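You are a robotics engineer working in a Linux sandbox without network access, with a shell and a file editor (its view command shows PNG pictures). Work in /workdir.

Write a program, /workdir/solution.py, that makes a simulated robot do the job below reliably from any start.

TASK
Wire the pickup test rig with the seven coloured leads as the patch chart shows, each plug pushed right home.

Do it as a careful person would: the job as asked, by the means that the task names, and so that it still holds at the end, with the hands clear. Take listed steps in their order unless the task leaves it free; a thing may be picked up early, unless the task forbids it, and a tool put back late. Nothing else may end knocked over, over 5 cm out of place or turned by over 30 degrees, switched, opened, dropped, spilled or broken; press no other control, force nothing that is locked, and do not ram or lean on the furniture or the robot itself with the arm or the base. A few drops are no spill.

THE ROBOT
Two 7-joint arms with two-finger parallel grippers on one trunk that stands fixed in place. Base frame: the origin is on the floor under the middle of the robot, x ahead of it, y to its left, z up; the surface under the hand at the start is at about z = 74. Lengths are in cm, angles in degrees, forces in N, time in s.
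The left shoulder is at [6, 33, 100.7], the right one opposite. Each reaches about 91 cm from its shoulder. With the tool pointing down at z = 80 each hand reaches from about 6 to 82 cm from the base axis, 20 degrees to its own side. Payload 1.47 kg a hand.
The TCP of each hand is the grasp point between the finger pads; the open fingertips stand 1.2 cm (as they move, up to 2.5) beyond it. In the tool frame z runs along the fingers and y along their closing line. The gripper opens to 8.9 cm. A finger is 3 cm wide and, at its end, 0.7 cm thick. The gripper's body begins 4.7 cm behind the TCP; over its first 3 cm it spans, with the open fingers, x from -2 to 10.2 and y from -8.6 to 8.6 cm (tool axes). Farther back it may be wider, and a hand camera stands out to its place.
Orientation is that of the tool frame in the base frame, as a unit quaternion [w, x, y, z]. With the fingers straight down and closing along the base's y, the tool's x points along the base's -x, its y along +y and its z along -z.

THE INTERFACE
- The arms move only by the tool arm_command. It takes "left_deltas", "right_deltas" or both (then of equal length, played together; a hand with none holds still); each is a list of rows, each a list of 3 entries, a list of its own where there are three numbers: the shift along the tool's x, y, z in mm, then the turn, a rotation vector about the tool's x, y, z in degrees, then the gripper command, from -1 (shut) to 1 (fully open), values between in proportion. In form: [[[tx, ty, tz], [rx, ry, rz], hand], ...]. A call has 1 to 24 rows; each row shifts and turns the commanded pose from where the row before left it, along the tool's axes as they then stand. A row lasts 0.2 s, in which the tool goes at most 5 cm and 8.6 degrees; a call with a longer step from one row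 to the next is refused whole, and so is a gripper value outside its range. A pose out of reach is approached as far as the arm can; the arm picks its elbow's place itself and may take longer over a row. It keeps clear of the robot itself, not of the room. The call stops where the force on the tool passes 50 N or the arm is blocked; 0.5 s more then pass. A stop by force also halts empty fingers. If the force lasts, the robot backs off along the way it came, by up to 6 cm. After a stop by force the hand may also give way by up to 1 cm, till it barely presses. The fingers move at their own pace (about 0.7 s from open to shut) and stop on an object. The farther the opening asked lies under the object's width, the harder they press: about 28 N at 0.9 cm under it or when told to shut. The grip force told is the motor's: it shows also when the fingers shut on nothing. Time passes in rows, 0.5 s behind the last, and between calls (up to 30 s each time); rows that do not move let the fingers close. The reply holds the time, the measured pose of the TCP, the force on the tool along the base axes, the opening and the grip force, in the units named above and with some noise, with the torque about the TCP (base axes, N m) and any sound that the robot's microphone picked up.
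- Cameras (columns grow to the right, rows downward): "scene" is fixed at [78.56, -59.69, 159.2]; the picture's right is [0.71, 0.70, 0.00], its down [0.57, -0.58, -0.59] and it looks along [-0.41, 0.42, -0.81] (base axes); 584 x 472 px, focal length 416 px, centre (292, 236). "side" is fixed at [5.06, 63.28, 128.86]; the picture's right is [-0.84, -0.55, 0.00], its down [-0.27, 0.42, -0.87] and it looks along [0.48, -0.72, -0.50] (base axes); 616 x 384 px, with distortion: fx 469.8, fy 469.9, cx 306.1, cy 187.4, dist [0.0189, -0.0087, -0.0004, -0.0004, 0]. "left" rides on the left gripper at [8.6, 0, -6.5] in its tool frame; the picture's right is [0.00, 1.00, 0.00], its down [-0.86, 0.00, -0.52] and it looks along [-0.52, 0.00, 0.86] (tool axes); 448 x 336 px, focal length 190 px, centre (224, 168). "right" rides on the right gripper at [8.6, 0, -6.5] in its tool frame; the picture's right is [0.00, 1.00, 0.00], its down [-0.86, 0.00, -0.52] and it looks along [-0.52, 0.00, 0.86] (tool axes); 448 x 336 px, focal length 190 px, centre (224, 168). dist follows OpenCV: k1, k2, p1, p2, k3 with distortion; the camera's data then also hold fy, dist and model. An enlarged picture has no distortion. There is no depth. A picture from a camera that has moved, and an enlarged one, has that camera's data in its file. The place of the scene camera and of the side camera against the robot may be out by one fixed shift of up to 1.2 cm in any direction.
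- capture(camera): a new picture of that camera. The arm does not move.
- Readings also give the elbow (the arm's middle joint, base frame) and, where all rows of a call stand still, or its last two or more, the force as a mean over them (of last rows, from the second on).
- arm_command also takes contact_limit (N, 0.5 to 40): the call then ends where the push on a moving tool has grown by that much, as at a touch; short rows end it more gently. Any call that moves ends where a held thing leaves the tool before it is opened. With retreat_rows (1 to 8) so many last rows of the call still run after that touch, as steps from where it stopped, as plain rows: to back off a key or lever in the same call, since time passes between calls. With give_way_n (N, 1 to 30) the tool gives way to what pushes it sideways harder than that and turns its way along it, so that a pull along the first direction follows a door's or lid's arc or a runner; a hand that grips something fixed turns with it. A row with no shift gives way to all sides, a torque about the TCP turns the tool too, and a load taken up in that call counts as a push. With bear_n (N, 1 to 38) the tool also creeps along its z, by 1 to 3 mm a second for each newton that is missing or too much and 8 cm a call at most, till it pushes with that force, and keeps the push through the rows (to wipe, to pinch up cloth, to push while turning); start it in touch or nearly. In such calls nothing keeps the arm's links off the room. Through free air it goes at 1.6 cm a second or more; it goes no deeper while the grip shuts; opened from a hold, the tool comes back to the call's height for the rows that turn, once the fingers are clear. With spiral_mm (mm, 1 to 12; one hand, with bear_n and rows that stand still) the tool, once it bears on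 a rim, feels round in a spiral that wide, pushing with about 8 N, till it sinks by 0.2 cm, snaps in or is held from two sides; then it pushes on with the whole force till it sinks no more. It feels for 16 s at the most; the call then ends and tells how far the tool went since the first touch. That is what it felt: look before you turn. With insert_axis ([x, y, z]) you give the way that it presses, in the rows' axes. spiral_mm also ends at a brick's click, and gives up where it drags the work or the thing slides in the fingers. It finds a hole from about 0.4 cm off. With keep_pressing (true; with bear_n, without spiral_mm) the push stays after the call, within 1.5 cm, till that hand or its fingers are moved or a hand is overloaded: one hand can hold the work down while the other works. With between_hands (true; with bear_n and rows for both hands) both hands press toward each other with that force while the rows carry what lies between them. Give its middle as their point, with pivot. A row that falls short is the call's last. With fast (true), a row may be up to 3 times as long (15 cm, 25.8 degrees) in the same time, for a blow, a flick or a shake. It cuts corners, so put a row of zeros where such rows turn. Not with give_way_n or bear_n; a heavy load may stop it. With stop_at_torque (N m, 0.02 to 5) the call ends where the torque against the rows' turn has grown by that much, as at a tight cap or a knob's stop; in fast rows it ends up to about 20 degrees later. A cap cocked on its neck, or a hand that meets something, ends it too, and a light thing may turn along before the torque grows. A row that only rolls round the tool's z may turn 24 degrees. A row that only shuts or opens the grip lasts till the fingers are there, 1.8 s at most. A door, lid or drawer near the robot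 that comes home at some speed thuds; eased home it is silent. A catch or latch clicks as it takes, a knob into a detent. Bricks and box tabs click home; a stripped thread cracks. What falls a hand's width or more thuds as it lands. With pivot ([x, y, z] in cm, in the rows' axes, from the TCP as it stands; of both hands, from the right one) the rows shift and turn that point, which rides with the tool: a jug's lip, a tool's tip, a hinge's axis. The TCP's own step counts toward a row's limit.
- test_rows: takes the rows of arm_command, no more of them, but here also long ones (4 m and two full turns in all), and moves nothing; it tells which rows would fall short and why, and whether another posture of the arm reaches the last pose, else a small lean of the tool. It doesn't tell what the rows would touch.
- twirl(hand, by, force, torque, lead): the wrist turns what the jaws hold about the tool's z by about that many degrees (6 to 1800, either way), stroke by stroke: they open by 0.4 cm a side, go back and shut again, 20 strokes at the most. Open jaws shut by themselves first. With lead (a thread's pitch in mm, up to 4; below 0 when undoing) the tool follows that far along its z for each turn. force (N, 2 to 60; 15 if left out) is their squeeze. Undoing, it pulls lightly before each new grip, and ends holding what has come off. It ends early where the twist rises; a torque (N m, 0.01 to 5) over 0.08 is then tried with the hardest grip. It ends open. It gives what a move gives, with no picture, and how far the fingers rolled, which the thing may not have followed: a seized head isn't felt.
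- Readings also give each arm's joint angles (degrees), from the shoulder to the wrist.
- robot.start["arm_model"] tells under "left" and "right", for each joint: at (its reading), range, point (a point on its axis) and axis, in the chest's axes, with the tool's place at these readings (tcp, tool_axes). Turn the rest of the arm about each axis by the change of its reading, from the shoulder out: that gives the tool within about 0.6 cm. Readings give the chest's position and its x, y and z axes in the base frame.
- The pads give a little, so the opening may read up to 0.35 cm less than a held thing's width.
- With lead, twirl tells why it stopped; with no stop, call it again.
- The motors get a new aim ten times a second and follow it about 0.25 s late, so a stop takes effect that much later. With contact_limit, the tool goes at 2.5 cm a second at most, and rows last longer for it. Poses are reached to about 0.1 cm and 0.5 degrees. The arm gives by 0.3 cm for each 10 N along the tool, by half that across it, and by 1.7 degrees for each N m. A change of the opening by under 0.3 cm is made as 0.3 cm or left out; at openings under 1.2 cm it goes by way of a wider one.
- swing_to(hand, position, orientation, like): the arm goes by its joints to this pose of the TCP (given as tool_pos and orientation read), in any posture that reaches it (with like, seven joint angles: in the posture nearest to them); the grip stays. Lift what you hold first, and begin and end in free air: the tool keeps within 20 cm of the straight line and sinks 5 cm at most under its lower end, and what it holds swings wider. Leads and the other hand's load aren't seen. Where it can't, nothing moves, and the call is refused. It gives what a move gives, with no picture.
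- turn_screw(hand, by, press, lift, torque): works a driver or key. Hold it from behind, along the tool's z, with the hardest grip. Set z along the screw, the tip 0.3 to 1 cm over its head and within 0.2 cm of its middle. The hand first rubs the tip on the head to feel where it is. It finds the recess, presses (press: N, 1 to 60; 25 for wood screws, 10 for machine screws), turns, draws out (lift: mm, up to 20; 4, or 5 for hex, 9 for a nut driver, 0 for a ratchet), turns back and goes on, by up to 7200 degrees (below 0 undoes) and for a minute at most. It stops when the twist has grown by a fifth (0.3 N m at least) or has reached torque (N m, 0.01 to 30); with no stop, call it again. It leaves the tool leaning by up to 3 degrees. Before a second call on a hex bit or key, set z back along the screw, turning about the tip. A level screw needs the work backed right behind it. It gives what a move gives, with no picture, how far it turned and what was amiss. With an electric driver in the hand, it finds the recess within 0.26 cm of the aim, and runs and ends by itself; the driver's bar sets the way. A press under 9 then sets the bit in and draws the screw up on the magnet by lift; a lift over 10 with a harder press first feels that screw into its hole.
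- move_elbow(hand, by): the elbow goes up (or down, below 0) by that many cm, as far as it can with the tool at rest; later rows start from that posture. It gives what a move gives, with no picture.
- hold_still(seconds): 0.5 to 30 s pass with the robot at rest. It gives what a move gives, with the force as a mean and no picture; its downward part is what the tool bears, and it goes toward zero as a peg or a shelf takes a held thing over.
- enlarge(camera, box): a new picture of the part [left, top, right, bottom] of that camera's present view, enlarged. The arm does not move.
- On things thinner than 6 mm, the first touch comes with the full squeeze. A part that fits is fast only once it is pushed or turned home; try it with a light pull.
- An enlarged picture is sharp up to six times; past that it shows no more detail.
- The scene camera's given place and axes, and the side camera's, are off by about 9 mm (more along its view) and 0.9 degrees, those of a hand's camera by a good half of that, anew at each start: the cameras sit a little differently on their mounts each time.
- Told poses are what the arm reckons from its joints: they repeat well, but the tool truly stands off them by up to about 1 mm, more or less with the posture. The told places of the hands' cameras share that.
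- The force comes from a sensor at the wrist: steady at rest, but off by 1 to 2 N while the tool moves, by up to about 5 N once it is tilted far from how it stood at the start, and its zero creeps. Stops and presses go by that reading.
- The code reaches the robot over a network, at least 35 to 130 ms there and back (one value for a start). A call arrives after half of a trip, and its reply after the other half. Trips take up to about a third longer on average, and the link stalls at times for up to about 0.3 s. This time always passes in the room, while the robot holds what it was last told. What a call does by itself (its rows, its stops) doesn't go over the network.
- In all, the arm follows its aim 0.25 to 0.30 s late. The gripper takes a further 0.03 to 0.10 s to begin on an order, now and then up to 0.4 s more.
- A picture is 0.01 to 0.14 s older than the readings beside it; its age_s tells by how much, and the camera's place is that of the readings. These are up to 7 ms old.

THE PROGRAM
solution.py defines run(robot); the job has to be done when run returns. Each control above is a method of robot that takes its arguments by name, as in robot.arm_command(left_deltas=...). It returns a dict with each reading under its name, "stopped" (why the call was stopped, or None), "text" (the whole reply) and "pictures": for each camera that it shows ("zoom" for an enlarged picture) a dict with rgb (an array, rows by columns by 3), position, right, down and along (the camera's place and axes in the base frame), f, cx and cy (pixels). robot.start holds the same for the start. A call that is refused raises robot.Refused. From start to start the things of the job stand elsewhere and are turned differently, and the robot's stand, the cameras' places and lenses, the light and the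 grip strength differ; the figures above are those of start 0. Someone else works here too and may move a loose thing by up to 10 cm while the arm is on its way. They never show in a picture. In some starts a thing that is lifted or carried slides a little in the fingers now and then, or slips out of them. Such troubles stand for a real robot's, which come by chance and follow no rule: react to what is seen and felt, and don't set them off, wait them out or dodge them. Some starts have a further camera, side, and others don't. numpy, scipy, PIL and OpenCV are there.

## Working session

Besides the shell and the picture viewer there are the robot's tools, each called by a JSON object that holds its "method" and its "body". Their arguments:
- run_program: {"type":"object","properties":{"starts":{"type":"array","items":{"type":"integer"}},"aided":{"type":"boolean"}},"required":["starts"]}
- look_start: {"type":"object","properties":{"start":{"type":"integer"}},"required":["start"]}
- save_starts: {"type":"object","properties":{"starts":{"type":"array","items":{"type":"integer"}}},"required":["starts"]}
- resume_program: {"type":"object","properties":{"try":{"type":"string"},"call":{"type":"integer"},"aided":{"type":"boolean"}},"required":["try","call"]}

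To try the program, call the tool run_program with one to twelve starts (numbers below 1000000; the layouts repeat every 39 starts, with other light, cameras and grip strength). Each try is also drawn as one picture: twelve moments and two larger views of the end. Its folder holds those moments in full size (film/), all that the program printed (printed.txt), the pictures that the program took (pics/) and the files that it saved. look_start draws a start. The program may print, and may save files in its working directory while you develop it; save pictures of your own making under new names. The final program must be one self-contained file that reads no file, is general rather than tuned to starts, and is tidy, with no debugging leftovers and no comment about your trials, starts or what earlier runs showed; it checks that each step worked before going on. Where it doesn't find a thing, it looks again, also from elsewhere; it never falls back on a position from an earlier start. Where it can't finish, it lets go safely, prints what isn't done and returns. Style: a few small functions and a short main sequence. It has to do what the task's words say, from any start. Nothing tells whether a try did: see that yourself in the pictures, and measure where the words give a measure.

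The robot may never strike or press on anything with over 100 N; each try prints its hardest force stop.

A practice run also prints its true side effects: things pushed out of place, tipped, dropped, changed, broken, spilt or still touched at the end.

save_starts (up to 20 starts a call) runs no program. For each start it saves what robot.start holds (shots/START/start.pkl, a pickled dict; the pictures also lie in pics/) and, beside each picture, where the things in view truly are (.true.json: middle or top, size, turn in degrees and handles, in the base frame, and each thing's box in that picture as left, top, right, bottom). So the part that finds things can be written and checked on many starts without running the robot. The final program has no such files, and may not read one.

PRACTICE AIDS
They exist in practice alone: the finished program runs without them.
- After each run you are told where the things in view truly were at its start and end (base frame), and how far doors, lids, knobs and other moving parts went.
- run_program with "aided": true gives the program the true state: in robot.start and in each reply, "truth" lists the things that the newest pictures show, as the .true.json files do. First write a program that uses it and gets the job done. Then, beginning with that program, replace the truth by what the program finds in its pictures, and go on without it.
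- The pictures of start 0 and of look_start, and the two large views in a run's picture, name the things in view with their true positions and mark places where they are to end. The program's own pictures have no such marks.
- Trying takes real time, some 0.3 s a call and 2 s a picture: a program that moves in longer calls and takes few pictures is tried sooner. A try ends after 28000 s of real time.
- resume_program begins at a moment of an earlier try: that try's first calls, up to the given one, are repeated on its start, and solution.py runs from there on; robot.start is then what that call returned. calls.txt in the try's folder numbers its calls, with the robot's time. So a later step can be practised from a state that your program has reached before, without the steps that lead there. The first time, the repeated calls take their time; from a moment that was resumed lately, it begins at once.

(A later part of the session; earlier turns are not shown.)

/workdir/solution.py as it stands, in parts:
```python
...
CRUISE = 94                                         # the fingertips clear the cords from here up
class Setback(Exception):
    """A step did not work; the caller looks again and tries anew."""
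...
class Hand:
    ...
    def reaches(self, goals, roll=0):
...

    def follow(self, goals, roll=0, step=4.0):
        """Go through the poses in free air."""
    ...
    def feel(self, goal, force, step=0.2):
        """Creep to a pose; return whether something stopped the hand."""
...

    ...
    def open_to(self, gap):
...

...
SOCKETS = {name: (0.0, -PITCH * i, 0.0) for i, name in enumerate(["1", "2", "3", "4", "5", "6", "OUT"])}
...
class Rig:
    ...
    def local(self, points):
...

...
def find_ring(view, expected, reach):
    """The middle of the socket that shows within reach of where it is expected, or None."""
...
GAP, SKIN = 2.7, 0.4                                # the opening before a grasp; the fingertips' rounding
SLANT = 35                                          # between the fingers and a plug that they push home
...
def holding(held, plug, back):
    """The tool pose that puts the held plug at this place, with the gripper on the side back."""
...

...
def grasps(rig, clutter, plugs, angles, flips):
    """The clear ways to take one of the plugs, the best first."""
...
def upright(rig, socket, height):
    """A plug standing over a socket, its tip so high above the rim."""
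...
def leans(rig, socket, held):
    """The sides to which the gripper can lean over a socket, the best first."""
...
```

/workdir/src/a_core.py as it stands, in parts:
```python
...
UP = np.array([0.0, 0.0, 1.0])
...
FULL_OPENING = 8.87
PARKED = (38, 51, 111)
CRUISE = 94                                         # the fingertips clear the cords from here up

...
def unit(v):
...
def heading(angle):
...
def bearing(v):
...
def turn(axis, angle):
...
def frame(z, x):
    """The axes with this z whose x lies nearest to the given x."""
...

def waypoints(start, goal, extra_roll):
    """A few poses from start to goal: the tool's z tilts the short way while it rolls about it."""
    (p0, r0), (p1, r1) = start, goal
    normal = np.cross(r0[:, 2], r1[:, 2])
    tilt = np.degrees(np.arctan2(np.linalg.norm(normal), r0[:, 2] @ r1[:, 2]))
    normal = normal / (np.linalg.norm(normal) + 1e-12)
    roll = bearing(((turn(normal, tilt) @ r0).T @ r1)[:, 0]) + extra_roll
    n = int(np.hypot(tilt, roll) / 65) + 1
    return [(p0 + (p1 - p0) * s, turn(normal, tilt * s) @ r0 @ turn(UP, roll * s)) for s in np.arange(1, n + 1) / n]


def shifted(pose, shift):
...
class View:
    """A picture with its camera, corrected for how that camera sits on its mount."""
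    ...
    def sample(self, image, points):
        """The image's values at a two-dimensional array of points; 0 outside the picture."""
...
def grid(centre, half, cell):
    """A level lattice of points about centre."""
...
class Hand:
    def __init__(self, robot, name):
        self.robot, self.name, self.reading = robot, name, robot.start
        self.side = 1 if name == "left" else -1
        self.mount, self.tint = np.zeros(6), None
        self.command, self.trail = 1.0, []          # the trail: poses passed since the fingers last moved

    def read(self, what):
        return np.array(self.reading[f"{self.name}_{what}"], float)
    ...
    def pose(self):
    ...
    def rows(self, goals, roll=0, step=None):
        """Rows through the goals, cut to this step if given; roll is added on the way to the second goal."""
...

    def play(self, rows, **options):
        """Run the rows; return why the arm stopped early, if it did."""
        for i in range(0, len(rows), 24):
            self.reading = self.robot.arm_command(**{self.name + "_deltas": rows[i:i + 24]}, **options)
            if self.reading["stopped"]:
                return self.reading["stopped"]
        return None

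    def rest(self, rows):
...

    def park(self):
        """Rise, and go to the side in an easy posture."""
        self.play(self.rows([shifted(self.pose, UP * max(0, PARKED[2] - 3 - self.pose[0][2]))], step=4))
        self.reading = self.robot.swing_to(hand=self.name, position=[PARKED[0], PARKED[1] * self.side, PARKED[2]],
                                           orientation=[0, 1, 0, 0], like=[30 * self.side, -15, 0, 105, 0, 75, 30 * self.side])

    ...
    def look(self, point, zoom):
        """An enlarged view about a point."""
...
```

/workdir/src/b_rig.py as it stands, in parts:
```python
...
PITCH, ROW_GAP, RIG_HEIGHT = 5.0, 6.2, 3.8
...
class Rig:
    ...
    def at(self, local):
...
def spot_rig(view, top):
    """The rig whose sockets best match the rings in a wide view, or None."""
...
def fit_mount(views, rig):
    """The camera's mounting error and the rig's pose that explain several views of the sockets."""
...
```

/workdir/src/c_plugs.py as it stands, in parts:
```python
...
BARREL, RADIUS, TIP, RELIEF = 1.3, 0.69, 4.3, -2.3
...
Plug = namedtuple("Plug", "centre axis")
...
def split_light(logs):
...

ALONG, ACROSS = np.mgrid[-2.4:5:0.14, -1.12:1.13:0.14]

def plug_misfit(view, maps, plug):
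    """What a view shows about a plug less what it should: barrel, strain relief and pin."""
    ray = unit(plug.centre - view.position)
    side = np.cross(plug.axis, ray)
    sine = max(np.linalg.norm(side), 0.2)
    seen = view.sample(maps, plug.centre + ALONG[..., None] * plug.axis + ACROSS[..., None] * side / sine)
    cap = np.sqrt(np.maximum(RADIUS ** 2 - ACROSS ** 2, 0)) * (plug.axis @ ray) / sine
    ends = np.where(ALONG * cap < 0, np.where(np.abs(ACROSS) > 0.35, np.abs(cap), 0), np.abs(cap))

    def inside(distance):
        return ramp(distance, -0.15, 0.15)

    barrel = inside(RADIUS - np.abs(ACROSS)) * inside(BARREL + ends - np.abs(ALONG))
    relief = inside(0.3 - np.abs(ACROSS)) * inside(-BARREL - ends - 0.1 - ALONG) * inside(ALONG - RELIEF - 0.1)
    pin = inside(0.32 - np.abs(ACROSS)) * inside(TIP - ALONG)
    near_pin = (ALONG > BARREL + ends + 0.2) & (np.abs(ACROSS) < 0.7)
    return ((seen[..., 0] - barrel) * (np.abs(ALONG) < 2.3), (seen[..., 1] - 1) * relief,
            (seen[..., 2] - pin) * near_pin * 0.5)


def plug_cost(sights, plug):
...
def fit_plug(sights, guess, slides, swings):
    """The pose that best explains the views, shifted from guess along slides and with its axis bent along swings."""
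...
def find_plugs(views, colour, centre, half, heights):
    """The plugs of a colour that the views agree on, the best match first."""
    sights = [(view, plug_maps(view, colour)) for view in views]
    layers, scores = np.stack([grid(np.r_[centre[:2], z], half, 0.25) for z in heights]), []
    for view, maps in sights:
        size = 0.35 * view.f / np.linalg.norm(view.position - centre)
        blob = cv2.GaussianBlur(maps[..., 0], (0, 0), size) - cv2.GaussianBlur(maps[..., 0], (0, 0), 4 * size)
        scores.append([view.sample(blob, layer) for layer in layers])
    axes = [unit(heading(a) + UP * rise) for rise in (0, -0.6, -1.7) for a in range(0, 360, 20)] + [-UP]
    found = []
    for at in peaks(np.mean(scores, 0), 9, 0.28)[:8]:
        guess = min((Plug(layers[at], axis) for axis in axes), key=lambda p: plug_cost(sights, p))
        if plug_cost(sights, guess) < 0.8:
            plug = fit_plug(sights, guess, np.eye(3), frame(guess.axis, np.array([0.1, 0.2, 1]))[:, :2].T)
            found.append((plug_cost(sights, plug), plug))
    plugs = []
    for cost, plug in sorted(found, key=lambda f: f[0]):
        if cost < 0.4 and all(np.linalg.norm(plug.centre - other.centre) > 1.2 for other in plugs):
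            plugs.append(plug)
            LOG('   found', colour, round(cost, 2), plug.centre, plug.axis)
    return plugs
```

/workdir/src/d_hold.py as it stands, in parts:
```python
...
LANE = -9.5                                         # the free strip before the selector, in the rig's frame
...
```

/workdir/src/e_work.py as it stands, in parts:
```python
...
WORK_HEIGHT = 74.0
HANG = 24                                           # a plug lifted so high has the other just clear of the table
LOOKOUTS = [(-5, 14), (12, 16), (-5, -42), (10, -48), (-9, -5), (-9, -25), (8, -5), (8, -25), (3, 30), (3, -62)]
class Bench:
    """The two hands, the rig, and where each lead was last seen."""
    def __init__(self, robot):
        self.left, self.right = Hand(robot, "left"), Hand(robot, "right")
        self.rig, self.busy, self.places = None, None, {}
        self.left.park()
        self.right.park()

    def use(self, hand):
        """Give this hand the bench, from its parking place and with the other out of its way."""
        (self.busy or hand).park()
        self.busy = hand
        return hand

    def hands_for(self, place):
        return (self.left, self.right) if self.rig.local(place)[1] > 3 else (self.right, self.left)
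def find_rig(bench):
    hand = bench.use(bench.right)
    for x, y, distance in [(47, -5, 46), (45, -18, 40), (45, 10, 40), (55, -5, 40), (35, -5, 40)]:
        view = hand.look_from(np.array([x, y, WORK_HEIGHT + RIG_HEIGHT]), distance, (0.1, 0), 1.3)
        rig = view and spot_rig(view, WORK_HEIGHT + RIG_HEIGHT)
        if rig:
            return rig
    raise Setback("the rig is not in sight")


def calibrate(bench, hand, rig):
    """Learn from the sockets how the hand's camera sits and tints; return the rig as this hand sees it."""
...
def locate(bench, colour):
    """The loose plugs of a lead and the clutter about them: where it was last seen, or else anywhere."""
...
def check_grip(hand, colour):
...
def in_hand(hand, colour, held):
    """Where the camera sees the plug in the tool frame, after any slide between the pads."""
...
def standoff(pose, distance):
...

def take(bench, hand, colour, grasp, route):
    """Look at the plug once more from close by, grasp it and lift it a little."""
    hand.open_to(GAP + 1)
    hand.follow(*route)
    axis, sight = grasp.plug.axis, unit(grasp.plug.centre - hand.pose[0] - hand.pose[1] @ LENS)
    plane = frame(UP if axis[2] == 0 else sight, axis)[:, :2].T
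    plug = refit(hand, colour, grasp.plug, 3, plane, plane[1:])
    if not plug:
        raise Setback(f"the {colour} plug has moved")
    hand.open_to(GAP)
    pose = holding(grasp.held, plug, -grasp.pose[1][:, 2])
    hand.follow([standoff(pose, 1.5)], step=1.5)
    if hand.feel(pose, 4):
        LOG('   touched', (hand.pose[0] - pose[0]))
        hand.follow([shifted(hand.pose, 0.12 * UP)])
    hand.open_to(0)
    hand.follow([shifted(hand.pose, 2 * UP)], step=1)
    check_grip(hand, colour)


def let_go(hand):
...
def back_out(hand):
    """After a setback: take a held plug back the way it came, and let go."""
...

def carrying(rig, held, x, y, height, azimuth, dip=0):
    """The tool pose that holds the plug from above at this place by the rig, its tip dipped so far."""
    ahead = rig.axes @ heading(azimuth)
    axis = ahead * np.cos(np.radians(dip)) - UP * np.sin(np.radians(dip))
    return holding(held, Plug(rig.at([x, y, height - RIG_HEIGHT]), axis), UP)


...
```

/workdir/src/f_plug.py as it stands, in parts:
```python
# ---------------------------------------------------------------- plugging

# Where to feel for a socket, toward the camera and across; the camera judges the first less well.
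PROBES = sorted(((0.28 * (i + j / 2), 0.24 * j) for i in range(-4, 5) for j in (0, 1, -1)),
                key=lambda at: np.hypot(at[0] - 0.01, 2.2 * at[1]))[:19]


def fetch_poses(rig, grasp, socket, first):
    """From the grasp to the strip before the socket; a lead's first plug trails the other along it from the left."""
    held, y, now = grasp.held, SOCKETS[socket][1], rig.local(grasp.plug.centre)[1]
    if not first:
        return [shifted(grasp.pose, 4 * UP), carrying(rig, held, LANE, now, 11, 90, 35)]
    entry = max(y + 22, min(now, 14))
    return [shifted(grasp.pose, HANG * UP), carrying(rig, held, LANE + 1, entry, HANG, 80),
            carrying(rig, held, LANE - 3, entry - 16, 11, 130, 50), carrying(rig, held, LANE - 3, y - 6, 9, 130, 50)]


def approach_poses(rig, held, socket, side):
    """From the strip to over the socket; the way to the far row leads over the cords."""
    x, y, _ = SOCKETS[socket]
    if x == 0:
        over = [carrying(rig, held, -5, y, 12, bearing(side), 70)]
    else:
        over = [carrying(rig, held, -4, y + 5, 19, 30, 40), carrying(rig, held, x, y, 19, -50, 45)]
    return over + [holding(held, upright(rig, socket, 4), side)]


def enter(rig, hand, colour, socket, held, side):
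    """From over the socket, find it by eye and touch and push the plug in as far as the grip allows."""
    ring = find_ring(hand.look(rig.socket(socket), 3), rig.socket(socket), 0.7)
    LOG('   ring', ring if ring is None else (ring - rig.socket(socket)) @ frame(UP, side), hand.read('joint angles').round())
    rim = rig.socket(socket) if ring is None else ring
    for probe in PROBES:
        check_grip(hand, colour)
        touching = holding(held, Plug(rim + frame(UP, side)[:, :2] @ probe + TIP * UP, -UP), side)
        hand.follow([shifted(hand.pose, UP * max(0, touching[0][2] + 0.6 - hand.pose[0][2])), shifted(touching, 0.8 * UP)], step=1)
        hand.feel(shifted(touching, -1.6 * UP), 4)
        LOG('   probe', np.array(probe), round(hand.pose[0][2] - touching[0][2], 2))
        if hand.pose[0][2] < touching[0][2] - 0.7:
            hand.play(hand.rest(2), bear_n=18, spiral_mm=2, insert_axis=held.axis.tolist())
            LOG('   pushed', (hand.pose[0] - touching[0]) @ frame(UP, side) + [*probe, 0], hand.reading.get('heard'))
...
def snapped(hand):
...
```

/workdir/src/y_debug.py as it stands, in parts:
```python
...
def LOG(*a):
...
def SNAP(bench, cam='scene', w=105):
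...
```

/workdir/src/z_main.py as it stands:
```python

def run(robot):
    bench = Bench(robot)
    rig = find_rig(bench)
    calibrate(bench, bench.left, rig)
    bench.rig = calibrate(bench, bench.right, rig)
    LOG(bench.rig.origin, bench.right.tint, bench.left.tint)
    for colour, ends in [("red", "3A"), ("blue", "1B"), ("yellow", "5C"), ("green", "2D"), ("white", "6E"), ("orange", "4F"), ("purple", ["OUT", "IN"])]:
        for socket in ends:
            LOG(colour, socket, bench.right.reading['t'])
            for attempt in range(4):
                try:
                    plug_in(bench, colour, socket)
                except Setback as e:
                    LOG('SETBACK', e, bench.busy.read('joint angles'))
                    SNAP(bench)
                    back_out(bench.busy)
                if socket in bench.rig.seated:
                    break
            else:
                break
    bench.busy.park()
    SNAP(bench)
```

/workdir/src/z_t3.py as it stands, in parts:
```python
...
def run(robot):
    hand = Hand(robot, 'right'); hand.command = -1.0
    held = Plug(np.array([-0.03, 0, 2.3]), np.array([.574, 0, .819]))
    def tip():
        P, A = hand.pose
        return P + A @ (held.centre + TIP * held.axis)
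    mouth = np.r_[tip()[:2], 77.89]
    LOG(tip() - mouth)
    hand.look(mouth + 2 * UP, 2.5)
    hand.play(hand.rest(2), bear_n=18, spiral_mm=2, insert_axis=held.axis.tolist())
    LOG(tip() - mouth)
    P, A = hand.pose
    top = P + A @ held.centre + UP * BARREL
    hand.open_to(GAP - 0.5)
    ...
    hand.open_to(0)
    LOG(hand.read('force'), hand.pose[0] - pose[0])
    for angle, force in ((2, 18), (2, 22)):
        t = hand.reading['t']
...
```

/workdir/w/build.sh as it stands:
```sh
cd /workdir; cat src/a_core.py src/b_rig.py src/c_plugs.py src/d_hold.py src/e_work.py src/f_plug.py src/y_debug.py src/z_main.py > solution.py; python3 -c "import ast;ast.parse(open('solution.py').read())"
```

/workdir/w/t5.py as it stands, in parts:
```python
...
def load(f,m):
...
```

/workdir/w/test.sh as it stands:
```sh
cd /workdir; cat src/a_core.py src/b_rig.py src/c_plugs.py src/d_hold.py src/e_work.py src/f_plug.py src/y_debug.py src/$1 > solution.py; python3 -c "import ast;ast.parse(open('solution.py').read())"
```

{"method": "resume_program", "body": {"try": "017_start0", "call": 685}}

```text
start 0: the program ran to its end; ended at 1017 s after 11 calls; force stops 0; side effects: tr yellow lead a is still touched; tr yellow lead is still touched; picture: runs/021_start0/film.png
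truly, at the start (base frame, cm): green patch lead middle [30.7, 19.5, 74.4]; green plug middle [39.1, 24.6, 74.7], turned -70.0 degrees; green plug middle [40.3, 21.8, 74.7], turned -67.0 degrees; red patch lead middle [32.6, 14.9, 74.3]; red plug middle [42.6, 15.8, 74.7], turned -93.0 degrees; red plug middle [41.8, 11.8, 74.7], turned -96.0 degrees; white patch lead middle [60.1, 26.1, 74.3]; white plug middle [50.8, 29.5, 74.7], turned 82.0 degrees; white plug middle [50.2, 25.4, 74.7], turned 82.0 degrees; purple patch lead middle [65.8, 11.5, 74.3]; purple plug middle [57.4, 16.9, 74.7], turned 69.0 degrees; purple plug middle [55.9, 12.9, 74.7], turned 69.0 degrees; blue patch lead middle [26.7, -38.1, 74.3]; blue plug middle [33.6, -31.0, 74.7], turned -56.0 degrees; blue plug middle [35.9, -34.5, 74.7], turned -56.0 degrees; orange patch lead middle [38.1, -50.1, 74.3]
truly, at the end (base frame, cm): green patch lead middle [30.7, 19.4, 74.3]; green plug middle [39.3, 24.2, 74.7], turned -73.0 degrees; green plug middle [40.4, 21.5, 74.7], turned -67.0 degrees; red patch lead middle [46.2, -0.9, 83.9]; red plug middle [43.0, -6.2, 78.1], turned 64.0 degrees; red plug middle [49.2, 3.8, 78.1], turned 94.0 degrees; white patch lead middle [60.1, 26.1, 74.3]; white plug middle [50.8, 29.5, 74.7], turned 82.0 degrees; white plug middle [50.2, 25.4, 74.7], turned 82.0 degrees; purple patch lead middle [65.8, 11.5, 74.3]; purple plug middle [57.4, 16.9, 74.7], turned 69.0 degrees; purple plug middle [55.9, 12.9, 74.7], turned 69.0 degrees; blue patch lead middle [45.0, -0.4, 81.4]; blue plug middle [48.9, 0.2, 80.3], turned 8.0 degrees; blue plug middle [43.0, 3.8, 78.1], turned 167.0 degrees; orange patch lead middle [38.1, -50.1, 74.3]
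```

```bash
cd /workdir; cat $(ls -d runs/* | tail -1)/log.txt | cut -c1-260; python3 w/mi.py - 4 400 1-2000
```

```text
[ 0.    0.   -1.26]
[-0.04  0.1  -2.16]
[ 1.6 -1.9 -2.8]
[ 1.1 -0.8 -0.1] [-0.05  0.11  0.08]
None 4.4 [0.06 0.06 4.32] [-6.3 -4.4 19.5] 0.65 None
None 4.6 [0.04 0.04 4.17] [-7.8 -4.8 22.9] 0.68 None
/workdir/runs/021_start0 4
```

View /workdir/w/m.png

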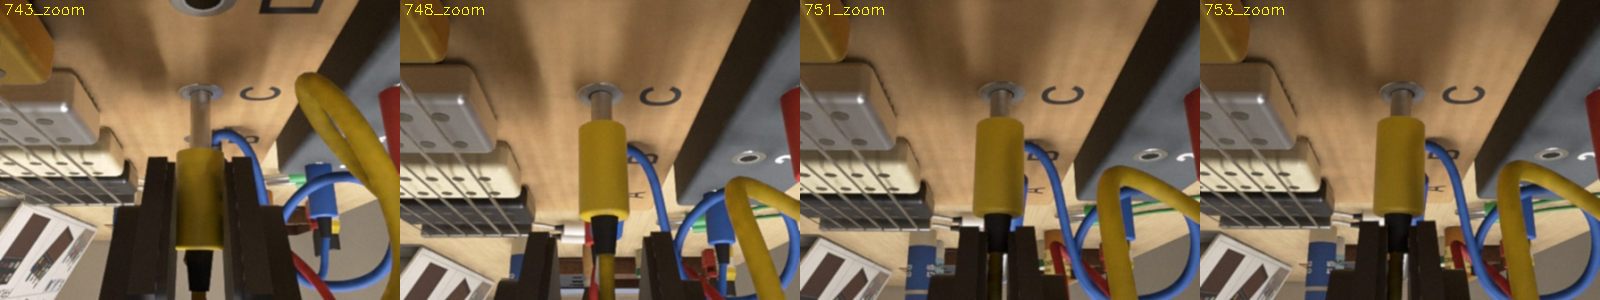

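```bash
cd /workdir && python3 - <<'EOF'
s=open('src/z_t3.py').read()
s=s[:s.index("    for angle, force in")]+'''    zero = np.array([1.3, -1.2, -1.5])
    for force in (12, 18, 18, 18, 18):
        t = hand.reading['t']
        side = (hand.read('force') - zero) * [1, 1, 0]
        s = hand.play(hand.rows([shifted(hand.pose, 0.025 * side)], step=0.06) + hand.rest(4), bear_n=force, insert_axis=(-UP @ hand.pose[1]).tolist())
        LOG(s, round(hand.reading['t'] - t, 1), hand.pose[0] + A @ [1.0, 0, 2.1] - mouth, hand.read('force'), hand.read('finger_gap'), hand.reading.get('heard'))
        if snapped(hand): break
    hand.look(mouth + 2 * UP, 2.5)
'''
open('src/z_t3.py','w').write(s)
EOF
sh w/test.sh z_t3.py
```

```text
(no output)
```

{"method": "resume_program", "body": {"try": "017_start0", "call": 685}}

```text
start 0: the program ran to its end; ended at 1013 s after 10 calls; force stops 0; side effects: tr yellow lead a is still touched; tr yellow lead is still touched; picture: runs/022_start0/film.png
truly, at the start (base frame, cm): green patch lead middle [30.7, 19.5, 74.4]; green plug middle [39.1, 24.6, 74.7], turned -70.0 degrees; green plug middle [40.3, 21.8, 74.7], turned -67.0 degrees; red patch lead middle [32.6, 14.9, 74.3]; red plug middle [42.6, 15.8, 74.7], turned -93.0 degrees; red plug middle [41.8, 11.8, 74.7], turned -96.0 degrees; white patch lead middle [60.1, 26.1, 74.3]; white plug middle [50.8, 29.5, 74.7], turned 82.0 degrees; white plug middle [50.2, 25.4, 74.7], turned 82.0 degrees; purple patch lead middle [65.8, 11.5, 74.3]; purple plug middle [57.4, 16.9, 74.7], turned 69.0 degrees; purple plug middle [55.9, 12.9, 74.7], turned 69.0 degrees; blue patch lead middle [26.7, -38.1, 74.3]; blue plug middle [33.6, -31.0, 74.7],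 turned -56.0 degrees; blue plug middle [35.9, -34.5, 74.7], turned -56.0 degrees; orange patch lead middle [38.1, -50.1, 74.3]
truly, at the end (base frame, cm): green patch lead middle [30.7, 19.4, 74.3]; green plug middle [39.3, 24.2, 74.7], turned -73.0 degrees; green plug middle [40.4, 21.5, 74.7], turned -67.0 degrees; red patch lead middle [46.2, -0.9, 83.9]; red plug middle [43.0, -6.2, 78.1], turned 64.0 degrees; red plug middle [49.2, 3.8, 78.1], turned 94.0 degrees; white patch lead middle [60.1, 26.1, 74.3]; white plug middle [50.8, 29.5, 74.7], turned 82.0 degrees; white plug middle [50.2, 25.4, 74.7], turned 82.0 degrees; purple patch lead middle [65.8, 11.5, 74.3]; purple plug middle [57.4, 16.9, 74.7], turned 69.0 degrees; purple plug middle [55.9, 12.9, 74.7], turned 69.0 degrees; blue patch lead middle [45.0, -0.4, 81.4]; blue plug middle [48.9, 0.2, 80.3], turned 8.0 degrees; blue plug middle [43.0, 3.8, 78.1], turned 167.0 degrees; orange patch lead middle [38.1, -50.1, 74.3]
```

```bash
cd /workdir; cat $(ls -d runs/* | tail -1)/log.txt | cut -c1-260; python3 - <<'EOF'
s=open('src/z_t3.py').read()
s=s[:s.index("    hand.play(hand.rest(2), bear_n=18")]+'''    zero = np.array([1.3, -1.2, -1.5])
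    for force in (10, 15, 15, 15, 15):
        t = hand.reading['t']
        side = (hand.read('force') - zero) * [1, 1, 0]
        s = hand.play(hand.rows([shifted(hand.pose, 0.02 * side)], step=0.06) + hand.rest(4), bear_n=force, insert_axis=(-UP @ hand.pose[1]).tolist())
        LOG(s, round(hand.reading['t'] - t, 1), tip() - mouth, hand.read('force'), hand.read('finger_gap'), hand.reading.get('heard'))
        if snapped(hand): break
    hand.look(mouth + 2 * UP, 2.5)
'''
open('src/z_t4.py','w').write(s)
EOF
sh w/test.sh z_t4.py
```

```text
[ 0.    0.   -1.26]
[-0.03  0.06 -2.39]
[ 1.9 -2.1 -3. ]
[ 0.  -1.4  0. ] [-0.    0.01  0.19]
None 1.7 [ 0.05 -0.06  4.4 ] [-3.9 -4.4 11.1] 0.48 None
None 2.0 [ 0.02 -0.09  3.99] [-4.4 -3.9 15.9] 0.48 None
None 2.1 [-0.02 -0.11  3.61] [-2.3 -2.7 19.2] 0.48 snap
```

{"method": "resume_program", "body": {"try": "017_start0", "call": 685}}

```text
start 0: the program ran to its end; ended at 1009 s after 7 calls; force stops 0; side effects: tr yellow lead a is still touched; tr yellow lead is still touched; picture: runs/023_start0/film.png
truly, at the start (base frame, cm): green patch lead middle [30.7, 19.5, 74.4]; green plug middle [39.1, 24.6, 74.7], turned -70.0 degrees; green plug middle [40.3, 21.8, 74.7], turned -67.0 degrees; red patch lead middle [32.6, 14.9, 74.3]; red plug middle [42.6, 15.8, 74.7], turned -93.0 degrees; red plug middle [41.8, 11.8, 74.7], turned -96.0 degrees; white patch lead middle [60.1, 26.1, 74.3]; white plug middle [50.8, 29.5, 74.7], turned 82.0 degrees; white plug middle [50.2, 25.4, 74.7], turned 82.0 degrees; purple patch lead middle [65.8, 11.5, 74.3]; purple plug middle [57.4, 16.9, 74.7], turned 69.0 degrees; purple plug middle [55.9, 12.9, 74.7], turned 69.0 degrees; blue patch lead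 middle [26.7, -38.1, 74.3]; blue plug middle [33.6, -31.0, 74.7], turned -56.0 degrees; blue plug middle [35.9, -34.5, 74.7], turned -56.0 degrees; orange patch lead middle [38.1, -50.1, 74.3]
truly, at the end (base frame, cm): green patch lead middle [30.7, 19.4, 74.3]; green plug middle [39.3, 24.2, 74.7], turned -73.0 degrees; green plug middle [40.4, 21.5, 74.7], turned -67.0 degrees; red patch lead middle [46.2, -0.9, 83.9]; red plug middle [43.0, -6.2, 78.1], turned 64.0 degrees; red plug middle [49.2, 3.8, 78.1], turned 94.0 degrees; white patch lead middle [60.1, 26.1, 74.3]; white plug middle [50.8, 29.5, 74.7], turned 82.0 degrees; white plug middle [50.2, 25.4, 74.7], turned 82.0 degrees; purple patch lead middle [65.8, 11.5, 74.3]; purple plug middle [57.4, 16.9, 74.7], turned 69.0 degrees; purple plug middle [55.9, 12.9, 74.7], turned 69.0 degrees; blue patch lead middle [45.0, -0.4, 81.4]; blue plug middle [48.9, 0.2, 80.3], turned 8.0 degrees; blue plug middle [43.0, 3.8, 78.1], turned 167.0 degrees; orange patch lead middle [38.1, -50.1, 74.3]
```

```bash
cd /workdir; cat $(ls -d runs/* | tail -1)/log.txt | cut -c1-260
```

```text
[ 0.    0.   -1.26]
None 1.9 [-0.03  0.04 -1.82] [-1.  -1.5  4.4] 1.39 None
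None 1.6 [-0.03  0.02 -2.04] [-4.8 -4.5 15.4] 1.39 None
None 2.0 [-0.02  0.03 -2.12] [-1.7 -1.8 15. ] 1.39 None
None 1.9 [-0.03  0.04 -2.13] [-1.3 -2.6 15.2] 1.39 None
None 1.6 [-0.03  0.04 -2.13] [-1.2 -2.5 15.3] 1.39 None
```

```bash
cd /workdir && cat w/kin.py; python3 - <<'EOF'
import pickle,numpy as np
np.set_printoptions(precision=1,suppress=True,linewidth=200)
R=pickle.load(open('w/rigs.pkl','rb'))
print(type(R))
it=R.items() if isinstance(R,dict) else enumerate(R)
print(' | '.join(f"{k}:{np.array(v,float).ravel()[:4]}" for k,v in it))
d=pickle.load(open('shots/0/start.pkl','rb'))
print([ (j['range']) for j in d['arm_model']['right']['joints']] if 'joints' in d['arm_model']['right'] else d['arm_model']['right'].keys())
EOF
```

```text
from base import *
class Arm:
    def __init__(s,st,h):
        m=st['arm_model'][h];s.at=np.radians(m['at']);s.lim=np.radians(m['range'])
        o=np.array(st['chest position']);s.pt=np.array(m['point'])+o;s.ax=np.array(m['axis']);s.ax/=np.linalg.norm(s.ax,axis=1)[:,None]
        s.tcp=np.array(m['tcp'])+o;s.R=Ro.from_matrix(np.array(m['tool_axes']).T).as_matrix()
    def fk(s,q):
        Rs=Ro.from_rotvec(s.ax*(q-s.at)[:,None]).as_matrix()
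        R=np.eye(3);t=np.zeros(3);P=[];A=[]
        for i in range(7):
            P.append(R@s.pt[i]+t);A.append(R@s.ax[i])
            t=t+R@(s.pt[i]-Rs[i]@s.pt[i]);R=R@Rs[i]
        return R@s.tcp+t,R@s.R,np.array(P),np.array(A)
    def ik(s,q,p,R,n=40,null=0):
        q=q.copy()
        for k in range(n):
            p0,R0,P,A=s.fk(q)
            e=np.r_[(p-p0)/25,Ro.from_matrix(R@R0.T).as_rotvec()]
            if np.linalg.norm(e)<1e-3:break
            J=np.vstack([np.cross(A,p0-P).T/25,A.T])
            dq=J.T@np.linalg.solve(J@J.T+2e-3*np.eye(6),e)
            q=np.clip(q+dq*min(1,.3/np.abs(dq).max()),s.lim[:,0],s.lim[:,1])
        return q,np.linalg.norm(e)
    def follow(s,q,poses):
        out=[]
        p,R,_,_=s.fk(q)
        for p1,R1 in poses:
            rv=Ro.from_matrix(R.T@R1).as_rotvec();n=int(max(np.linalg.norm(p1-p)/3,np.linalg.norm(rv)/.12))+1;w=0
            for i in range(1,n+1):
                q,e=s.ik(q,p+(p1-p)*i/n,R@Ro.from_rotvec(rv*i/n).as_matrix(),10);w=max(w,e)
            out.append((np.degrees(q).round().astype(int),w));p,R=p1,R1
        return out
def dirv(az):return np.array([np.cos(np.radians(az)),np.sin(np.radians(az)),0])
if __name__=='__main__':
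    st=pickle.load(open('../shots/0/start.pkl','rb'));A=Arm(st,'right')
    qh=np.radians([0,0,0,120,0,60,-70])
    print(A.fk(qh)[:2])
    up=np.array([0,0,1.])
    for sx,sy in[(38,18.7),(43,24.4),(43,-1),(58.8,-1.3),(55,18.4)]:
      for k in(0,3,6):
        S=np.array([sx,sy-5*k,77.8]);G=np.array([sx-10,S[1],76.5]);a=dirv(90)
        Rv=plugR(a,up,90);Rs=plugR(a,up,35);Rn=plugR(-up,dirv(180),35);Rf=plugR(-up,dirv(-80),35);Rm=plugR(-up,dirv(0),35)
        Rm=plugR(dirv(20)-up*1.0,up,35)
        o=A.follow(qh,[(G+up*15,Rv),(G,Rv),(G,Rs),(G+up*8,Rs),(S+[-6,0,8],Rn),(S+[-2,0,3],Rn)])
        o2=A.follow(np.radians(o[3][0]),[(S+[-4,0,15],Rm),(S+[6,-2,20],Rf),(S+[6,-2,3],Rf)])
        print((sx,sy,k),'stage',o[2][0],'near',o[-1][0],'%.2f'%max(w for _,w in o),'far',o2[-1][0],'%.2f'%max(w for _,w in o2))
<class 'dict'>
0:[42.5  3. ] | 1:[53.   3.2] | 2:[47.8 -2.3] | 3:[53.5  9.4] | 4:[48.2 14.2] | 5:[42.8 17.9] | 6:[43.5 13.4] | 7:[47.8 14.4] | 8:[54.2  2.7] | 9:[48.5 13.4] | 10:[52.  14.2] | 11:[38.  18.7] | 12:[53.2  7.7] | 13:[48.  13.9] | 14:[57.5  0.2] | 15:[42.8 23.4] | 16:[53.   8.7] | 17:[52.  12.7] | 18:[47.8  2.5] | 19:[53.5 17.9] | 20:[48.5 -1.5] | 21:[55.  18.4] | 22:[48.  10.9] | 23:[48.  18.9] | 24:[58.8 -1.3] | 25:[43.2 24.4] | 26:[58.   6.5] | 27:[43.2 -1. ] | 28:[52.2 10.7] | 29:[51.2  8. ] | 30:[54.  10.7] | 31:[51.   8.4] | 32:[51.8 14.2] | 33:[54.8  9.4] | 34:[48.2 19.9] | 35:[52.  17.2] | 36:[60.2  8.4] | 37:[42.8 13.7] | 38:[48.5  7.7]
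dict_keys(['at', 'range', 'point', 'axis', 'slides', 'tcp', 'tool_axes'])
```

```bash
cd /workdir && python3 - <<'EOF'
p='src/a_core.py'; s=open(p).read()
s=s.replace('''def waypoints(start, goal, extra_roll):
    """A few poses from start to goal: the tool's z tilts the short way while it rolls about it."""
    (p0, r0), (p1, r1) = start, goal
    normal = np.cross(r0[:, 2], r1[:, 2])
    tilt = np.degrees(np.arctan2(np.linalg.norm(normal), r0[:, 2] @ r1[:, 2]))
    normal = normal / (np.linalg.norm(normal) + 1e-12)
''','''def wrapped(angle):
    return (angle + 180) % 360 - 180


def tilt_between(a, b):
    """The axis and angle of the shortest turn from one direction to another."""
    normal = np.cross(a, b)
    return normal / (np.linalg.norm(normal) + 1e-12), np.degrees(np.arctan2(np.linalg.norm(normal), a @ b))


def facing(axes):
    """The bearing of a tool's x, were its fingers set straight down."""
    return bearing(turn(*tilt_between(axes[:, 2], -UP)) @ axes[:, 0])


def waypoints(start, goal, extra_roll):
    """A few poses from start to goal: the tool's z tilts the short way while it rolls about it."""
    (p0, r0), (p1, r1) = start, goal
    normal, tilt = tilt_between(r0[:, 2], r1[:, 2])
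''')
s=s.replace('''PARKED = (38, 51, 111)
''','''SHOULDER, PARKED = (6, 33, 100.7), (38, 51, 111)    # for the left arm; the right one's are opposite
''')
s=s.replace('''        self.command, self.trail = 1.0, []          # the trail: poses passed since the fingers last moved
''','''        self.command, self.trail = 1.0, []          # the trail: poses passed since the fingers last moved
        self.sounds = ""
''')
s=s.replace('''**options)
            if self.reading["stopped"]:''','''**options)
            self.sounds += str(self.reading.get("heard") or "")
            if self.reading["stopped"]:''')
s=s.replace('''    def park(self):''','''    def hovering(self, place, azimuth):
        """The tool at a place with its x toward azimuth: fingers down, or outward where the place is far."""
        out = (place - np.multiply(SHOULDER, [1, self.side, 1])) * [1, 1, 0]
        lean = np.clip(2.5 * (np.linalg.norm(out) - 58), 0, 35)
        return place, turn(unit(np.cross(out, UP)), lean) @ frame(-UP, heading(azimuth))

    def park(self):''')
open(p,'w').write(s)

p='src/c_plugs.py'; s=open(p).read()
s=s.replace("ALONG, ACROSS = np.mgrid[-2.4:5:0.14, -1.12:1.13:0.14]","ALONG, ACROSS = np.mgrid[-3.1:5:0.14, -1.12:1.13:0.14]")
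s=s.replace('''    return ((seen[..., 0] - barrel) * (np.abs(ALONG) < 2.3), (seen[..., 1] - 1) * relief,
''','''    cord = (ALONG < RELIEF - 0.3) & (np.abs(ACROSS) < 0.2)
    telling = (np.abs(ALONG) < 2.3) + 0.7 * (cord | (ALONG >= 2.3) & (np.abs(ACROSS) < 0.5))
    return ((seen[..., 0] - barrel - cord) * telling, (seen[..., 1] - 1) * relief,
''')
s=s.replace("barrel, strain relief and pin.","barrel, cord, strain relief and pin.")
s=s.replace('''            plug = fit_plug(sights, guess, np.eye(3), frame(guess.axis, np.array([0.1, 0.2, 1]))[:, :2].T)
            found.append((plug_cost(sights, plug), plug))
''','''            swings = frame(guess.axis, np.array([0.1, 0.2, 1]))[:, :2].T
            plug = fit_plug(sights, guess, np.eye(3), swings)
            reverse = fit_plug(sights, Plug(plug.centre, -plug.axis), np.eye(3), swings)
            found += [(plug_cost(sights, p), p) for p in (plug, reverse)]
            LOG('    cand', colour, round(found[-2][0], 2), round(found[-1][0], 2), plug.centre, plug.axis)
''')
open(p,'w').write(s)
EOF
cat > w/off.py <<'EOF'
# offline access to a run's pictures
import sys,glob,json,os
import numpy as np
for f in 'a_core b_rig c_plugs d_hold e_work f_plug'.split(): exec(open(f'/workdir/src/{f}.py').read())
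np.set_printoptions(precision=2,suppress=True,linewidth=200)
LOG=print
class Run:
    def __init__(s,name):
        s.d=sorted(glob.glob('/workdir/runs/*'))[-1] if name=='-' else sorted(glob.glob(f'/workdir/runs/{name}*'))[0]
        s.files={int(os.path.basename(f).split('_')[0]):f for f in glob.glob(s.d+'/pics/*.png') if '/000_' not in f}
        s.ids=sorted(s.files)
        v=[View(s.pic(i),np.zeros(6)) for i in s.ids[:11]]
        rig=spot_rig(v[0],77.8);s.mount={};s.tint={}
        for h,vs in(('left',v[1:6]),('right',v[6:11])):
            s.mount[h],s.rig=fit_mount(vs,rig)
            strip = grid(s.rig.at([LANE, -15, -RIG_HEIGHT]), (3, 12), 0.5)
            colours = np.vstack([View(view.picture, s.mount[h]).sample(view.rgb, strip).reshape(-1, 3) for view in vs])
            s.tint[h] = np.median(split_light(np.log(colours[colours.min(1) > 30] + 8.0))[0], 0)
    def pic(s,i):
        j=json.load(open(s.files[i][:-3]+'json'));j={k:np.array(v) if isinstance(v,list) else v for k,v in j.items()}
        j['rgb']=cv2.imread(s.files[i])[...,::-1].copy();return j
    def view(s,i,h='right'): return View(s.pic(i),s.mount[h],s.tint[h])
EOF
python3 - <<'EOF'
exec(open('w/off.py').read())
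R=Run('017');print([i for i in R.ids if 420<i<460],[i for i in R.ids if i<90],[i for i in R.ids if 694<i<730])
ids=[i for i in R.ids if 425<i<460][:3]
find_plugs([R.view(i) for i in ids],'blue',R.rig.at([-8.5,10,-2.8]),13,R.rig.table+np.arange(RADIUS,10,.5))
ids=[i for i in R.ids if 696<i<730][:3]
find_plugs([R.view(i) for i in ids],'yellow',R.rig.at([-8.5,-10,-2.8]),13,R.rig.table+np.arange(RADIUS,10,.5))
for c in('red','green','white'):find_plugs([R.view(i,'left') for i in R.ids[11:14]],c,R.rig.at([-5,14,-2.8]),16,R.rig.table+np.arange(RADIUS,10,.5))
EOF
```

```text
[421, 422, 425, 434, 437, 440, 447, 456, 459] [11, 19, 22, 26, 29, 33, 40, 44, 47, 51, 54, 60, 64, 68, 74, 78, 81] [696, 702, 711, 714, 721, 728]
    cand blue 0.53 0.55 [43.24  3.81 78.8 ] [-0.51  0.84 -0.19]
    cand blue 0.12 0.33 [30.44  1.75 74.78] [-0.88  0.45 -0.13]
   found blue 0.12 [30.44  1.75 74.78] [-0.88  0.45 -0.13]
    cand yellow 0.08 0.36 [ 36.15 -17.63  75.9 ] [-0.67  0.6  -0.44]
   found yellow 0.08 [ 36.15 -17.63  75.9 ] [-0.67  0.6  -0.44]
    cand red 0.06 0.28 [41.64 15.79 74.7 ] [ 1.   -0.04 -0.01]
    cand red 0.07 0.28 [40.87 11.82 74.68] [ 0.99 -0.11 -0.02]
    cand red 0.64 0.74 [40.5  14.19 78.52] [ 0.99 -0.03  0.15]
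   found red 0.06 [41.64 15.79 74.7 ] [ 1.   -0.04 -0.01]
   found red 0.07 [40.87 11.82 74.68] [ 0.99 -0.11 -0.02]
    cand green 0.1 0.26 [39.33 21.31 74.69] [ 0.92  0.39 -0.  ]
    cand green 0.11 0.26 [38.17 24.15 74.71] [ 0.94  0.35 -0.02]
    cand green 0.74 0.79 [37.28 20.81 79.48] [0.94 0.33 0.09]
   found green 0.1 [39.33 21.31 74.69] [ 0.92  0.39 -0.  ]
   found green 0.11 [38.17 24.15 74.71] [ 0.94  0.35 -0.02]
    cand white 0.26 0.34 [51.75 29.25 74.85] [-0.99  0.12  0.06]
    cand white 0.26 0.36 [51.15 25.12 74.84] [-0.99  0.12  0.07]
   found white 0.26 [51.15 25.12 74.84] [-0.99  0.12  0.07]
   found white 0.26 [51.75 29.25 74.85] [-0.99  0.12  0.06]
```

```bash
cd /workdir && python3 - <<'EOF'
p='src/c_plugs.py'; s=open(p).read()
s=s.replace("(seen[..., 1] - 1) * relief,","(seen[..., 1] - 1) * relief * 1.4,")
s=s.replace("            LOG('    cand', colour, round(found[-2][0], 2), round(found[-1][0], 2), plug.centre, plug.axis)\n","")
s=s.replace("LOG('   found', colour, round(cost, 2), plug.centre, plug.axis)","LOG('   found', colour, round(cost, 2), round(plug_cost(sights, Plug(plug.centre, -plug.axis)), 2), plug.centre, plug.axis)")
open(p,'w').write(s)

p='src/e_work.py'; s=open(p).read()
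s=s.replace("HANG = 24                                           # a plug lifted so high has the other just clear of the table",
            "HANG = 27                                           # a plug lifted so high has the other clear of the table")
s=s.replace('''        self.left.park()
        self.right.park()

    def use(self, hand):
        """Give this hand the bench, from its parking place and with the other out of its way."""
        (self.busy or hand).park()
        self.busy = hand
        return hand
''','''        self.left.park()
        self.right.park()

    def use(self, hand):
        """Give the bench to this hand, or to none; the hand that had it is parked."""
        if self.busy not in (hand, None):
            self.busy.park()
        self.busy = hand
        return hand
''')
s=s[:s.index('def carrying(')]+'''def partner_side(plug, plugs):
    """1 if the lead's other plug lies beside this one on its left, -1 on its right, else 0."""
    beside = [np.cross(plug.axis, other.centre - plug.centre)[2] for other in plugs if other.axis @ plug.axis > 0.5]
    return np.sign(sum(beside))


def lay_poses(rig, hand, grasp, y, inner, hanging):
    """From the grasp to just over the strip before the selector, the tip to the left; a loose lead is laid in a U."""
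    def over(x, y, height):
        return hand.hovering(rig.at([x, y, height - RIG_HEIGHT]), rig.yaw + 80 * np.sign(grasp.held.axis[0]) + 100 * (grasp.held.axis[0] < 0) * -0.2)

    x = LANE - 1.5 + 2 * inner
    last = holding(grasp.held, Plug(rig.at([x, y, RADIUS + 1 - RIG_HEIGHT]), rig.axes @ heading(80)), UP)
    if not hanging:
        return [shifted(grasp.pose, 7 * UP), over(x - 1, y - 2, 12), last]
    start = rig.local(grasp.plug.centre)[1]
    corner = max(start, 12) if start > 3 else min(start, -45) if start < -37 else start
    return [shifted(grasp.pose, HANG * UP), over(LANE, corner, HANG + 2), over(x, y + 8, HANG + 2), over(x - 1, y - 6, 13), last]


def relay(bench, colour, plugs, clutter, near):
    """Lay one of the plugs before the selector, left of the socket near, where the right hand can take it aslant."""
    rig, hanging = bench.rig, colour not in bench.rig.seated.values()
    options = grasps(rig, clutter, plugs, (90, 70, 110, 50), (False, True))[:8]
    bench.use(None)
    for short, grasp, hand in product((0, 6, 12, 20), options, bench.hands_for(plugs[0].centre)):
        way = lay_poses(rig, hand, grasp, SOCKETS[near][1] + 8 - short, partner_side(grasp.plug, plugs), hanging)
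        route = hand.route(standoff(grasp.pose, 6), [grasp.pose] + way)
        if route:
            LOG(' relay', hand.name, short, round(grasp.cost, 1), rig.local(grasp.plug.centre), grasp.plug.axis, grasp.held.axis, grasp.pose[1][:, 2])
            take(bench.use(hand), colour, grasp, route)
            bench.places[colour] = way[-1][0]
            hand.follow(way, step=2.5)
            hand.feel(shifted(hand.pose, -1.2 * UP), 3)
            let_go(hand)
            SNAP(bench)
            return
    raise Setback(f"no hand can take the {colour} lead")


'''
s=s.replace('''    def over(x, y, height):
        return hand.hovering(rig.at([x, y, height - RIG_HEIGHT]), rig.yaw + 80 * np.sign(grasp.held.axis[0]) + 100 * (grasp.held.axis[0] < 0) * -0.2)
''','''    def over(x, y, height):
        return hand.hovering(rig.at([x, y, height - RIG_HEIGHT]), facing(last[1]))
''')
s=s.replace("def take(bench, hand, colour, grasp, route):","def take(hand, colour, grasp, route):")
s=s.replace('''    """Per''','''    """Per''')
s=s.replace('''        return rig
    raise Setback("the rig is not in sight")''','''        return rig
    raise Setback("the rig is not in sight")''')
open(p,'w').write(s)

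open('src/f_plug.py','w').write('''# ---------------------------------------------------------------- plugging

# Where to feel for a socket, toward the camera and across; the camera judges the first less well.
PROBES = sorted(((0.2 * (i + j / 2) - 0.12, 0.17 * j) for i in range(-6, 7) for j in range(-2, 3)),
                key=lambda at: np.hypot(at[0] + 0.13, 2 * at[1]))[:30]


def first_poses(rig, hand, grasp, socket, side):
    """The way of a lead's first plug toward its socket, so low that the other stays on the table."""
    return [shifted(grasp.pose, 5 * UP), hand.hovering(rig.at([-8, SOCKETS[socket][1], 11.5]), bearing(side))]


def second_poses(rig, hand, grasp, socket, side, anchor):
    """The way of a second plug: over the cords and round the first, turning so as not to twist the lead."""
    chord, span = grasp.plug.centre - 2 * grasp.plug.axis - rig.socket(anchor), rig.socket(socket) - rig.socket(anchor)
    sweep, start = wrapped(bearing(span) - bearing(chord)), facing(grasp.pose[1])
    yaw = 2 * sweep + wrapped(bearing(side) - start - 2 * sweep)
    poses = [shifted(grasp.pose, 5 * UP)]
    for part, height in ((0.05, 13), (0.3, 17), (0.55, 18), (0.8, 18), (1, 16)):
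        radius = np.interp(part, (0, 0.5, 1), (np.linalg.norm(chord[:2]), 7, np.linalg.norm(span)))
        place = rig.socket(anchor) + radius * heading(bearing(chord) + part * sweep) + height * UP
        poses.append(hand.hovering(place, start + part * yaw))
    return poses


def push(hand, mouth, unloaded, force):
    """Push a plug down its socket, rocking it and yielding sideways so that it does not bind."""
    position, axes = hand.pose
    yielding = 0.02 * (hand.read("force") - unloaded) * [1, 1, 0]
    spins = [turn(heading(angle), 2) for angle in range(0, 360, 45)] + [np.eye(3)]
    rows = hand.rows([(mouth + yielding + spin @ (position - mouth), spin @ axes) for spin in spins])
    hand.play(rows + hand.rest(3), bear_n=force, insert_axis=(-UP @ axes).tolist())
    LOG('   push', force, hand.pose[0] - position, hand.read('force') - unloaded, hand.read('finger_gap'), hand.sounds)
    return "snap" in hand.sounds


def feel_for_socket(rig, hand, colour, socket, held, side):
    """From over the socket, find it by eye and touch and set the plug's tip into it."""
    ring = find_ring(hand.look(rig.socket(socket), 3), rig.socket(socket), 0.6)
    LOG('   ring', ring if ring is None else (ring - rig.socket(socket)) @ frame(UP, side), hand.read('joint angles').round())
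    rim, depths = rig.socket(socket) if ring is None else ring, []
    for probe in PROBES:
        check_grip(hand, colour)
        touching = holding(held, Plug(rim + frame(UP, side)[:, :2] @ probe + TIP * UP, -UP), side)
        hand.follow([shifted(hand.pose, UP * max(0, touching[0][2] + 0.5 - hand.pose[0][2])), shifted(touching, 0.7 * UP)], step=1)
        hand.feel(shifted(touching, -1.6 * UP), 4)
        depths.append(touching[0][2] - hand.pose[0][2])
        if depths[-1] > 0.7:
            LOG('   probes', np.array(probe), np.array(depths))
            return rim
    LOG('   probes', np.array(depths))
    raise Setback(f"the {colour} plug does not find socket {socket}")


def press_shoulder(hand, mouth, top):
    """Pinch a plug that stands in its socket by the strain relief, and push it till it snaps home."""
    axes = hand.pose[1]
    for lift in (0.7, 1.2, 1.7):
        hand.open_to(GAP - 0.5)
        pinch = (top + lift * UP - axes @ [1.0, 0, 2.1], axes)
        hand.follow([shifted(hand.pose, UP * (pinch[0] - hand.pose[0])[2]), pinch], step=1)
        unloaded = hand.read("force")
        hand.open_to(0)
        if hand.read("finger_gap") < 1.0:
            return any(push(hand, mouth, unloaded, force) for force in (14, 20, 22, 25, 28, 30))
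    return False


def seat(rig, hand, colour, socket, held, side):
    """From over the socket, put the held plug in and push it home; return whether it snapped."""
    unloaded, hand.sounds = hand.read("force"), ""
    mouth = feel_for_socket(rig, hand, colour, socket, held, side)
    rig.seated[socket] = colour
    if any(push(hand, mouth, unloaded, force) for force in (15, 18, 19)):
        return True
    top = hand.pose[0] + hand.pose[1] @ held.centre + BARREL * UP
    return press_shoulder(hand, mouth, np.r_[top[:2], max(top[2], mouth[2] + 2 * BARREL + 0.6)])


def plugging_options(rig, clutter, plugs, socket, partner):
    """The slanted grasps that serve; a loose lead has to lie before its socket."""
    if partner in rig.seated:
        return [grasp for grasp in grasps(rig, clutter, plugs, (SLANT,), (False,)) if grasp.cost < 6][:5]
    x, y, _ = (rig.local(np.array([plug.centre for plug in plugs])) - [0, SOCKETS[socket][1], 0]).T
    if x.max() > -4 or np.abs(y).max() > 16:
        return []
    bend = 1 if SOCKETS[partner][1] > SOCKETS[socket][1] else -1      # the lead's U should open toward the partner
    options = [grasp for grasp in grasps(rig, clutter, plugs, (SLANT,), (False,)) if grasp.cost < 6]
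    return sorted(options, key=lambda grasp: grasp.cost + bend * partner_side(grasp.plug, plugs))[:5]


def plug_in(bench, colour, socket, partner):
    """Put a loose plug of this lead into the socket, or lay it where that can be done next."""
    rig, hand, second = bench.rig, bench.right, partner in bench.rig.seated
    plugs, clutter = locate(bench, colour)
    bench.use(None)
    options = plugging_options(rig, clutter, plugs, socket, partner)
    LOG('  plugs', [(rig.local(p.centre).round(1).tolist(), p.axis.round(2).tolist()) for p in plugs], 'costs', [round(g.cost, 1) for g in options])
    for grasp in options:
        for side in leans(rig, socket, grasp.held)[:3]:
            way = (second_poses(rig, hand, grasp, socket, side, partner) if second
                   else first_poses(rig, hand, grasp, socket, side))
            end = [holding(grasp.held, upright(rig, socket, height), side) for height in (4, -3)]
            route = hand.route(standoff(grasp.pose, 6), [grasp.pose, *way, *end])
            if not route: WHY(hand, [grasp.pose, *way, *end])
            if route:
                LOG(' take', round(grasp.cost, 1), rig.local(grasp.plug.centre), grasp.pose[1][:, 2], grasp.held.centre, round(bearing(side)), route[1], [round(facing(w[1])) for w in way])
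                take(bench.use(hand), colour, grasp, route)
                hand.follow(way[:2], step=2)
                held = in_hand(hand, colour, grasp.held)
                hand.follow(way[2:] + [holding(held, upright(rig, socket, 4), side)], step=2)
                if not seat(rig, hand, colour, socket, held, side):
                    LOG('NO SNAP')
                let_go(hand)
                bench.places[colour] = rig.at([LANE, SOCKETS[socket][1] + 4, 1 - RIG_HEIGHT])
                return
    relay(bench, colour, plugs, clutter, partner if second else socket)
''')
s=open('src/y_debug.py').read()
s+='''def WHY(hand, poses):
    goal = standoff(poses[0], 6)
    poses = [shifted(pose, UP * max(0, CRUISE - pose[0][2])) for pose in (hand.pose, goal)] + [goal] + poses
    out = []
    for roll in (0, 360, -360):
        lo, hi = 1, len(poses)
        while hi - lo > 1:
            mid = (lo + hi) // 2
            lo, hi = (mid, hi) if hand.reaches(poses[:mid], roll) else (lo, mid)
        out.append(hi - 4)
    LOG('   why', out, 'of', len(poses) - 4, [round(facing(w[1])) for w in poses[3:]])
'''
open('src/y_debug.py','w').write(s)
open('src/z_main.py','w').write('''
def run(robot):
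    bench = Bench(robot)
    rig = find_rig(bench)
    calibrate(bench, bench.left, rig)
    bench.rig = calibrate(bench, bench.right, rig)
    LOG(bench.rig.origin, bench.right.tint, bench.left.tint)
    for colour, ends in [("red", "3A"), ("blue", "1B"), ("yellow", "5C"), ("green", "2D"), ("white", "6E"), ("orange", "4F"), ("purple", ["OUT", "IN"])]:
        for socket, partner in (ends, ends[::-1]):
            LOG(colour, socket, bench.right.reading['t'])
            for attempt in range(4):
                try:
                    plug_in(bench, colour, socket, partner)
                except Setback as e:
                    LOG('SETBACK', e, bench.busy and bench.busy.read('joint angles'))
                    SNAP(bench)
                    if bench.busy:
                        back_out(bench.busy)
                if socket in bench.rig.seated:
                    bench.use(None)
                    SNAP(bench)
                    break
            else:
                bench.use(None)
                return
''')
EOF
sh w/build.sh; grep -n "take(" solution.py
```

```text
706:def take(hand, colour, grasp, route):
771:            take(bench.use(hand), colour, grasp, route)
888:                take(bench.use(hand), colour, grasp, route)
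```

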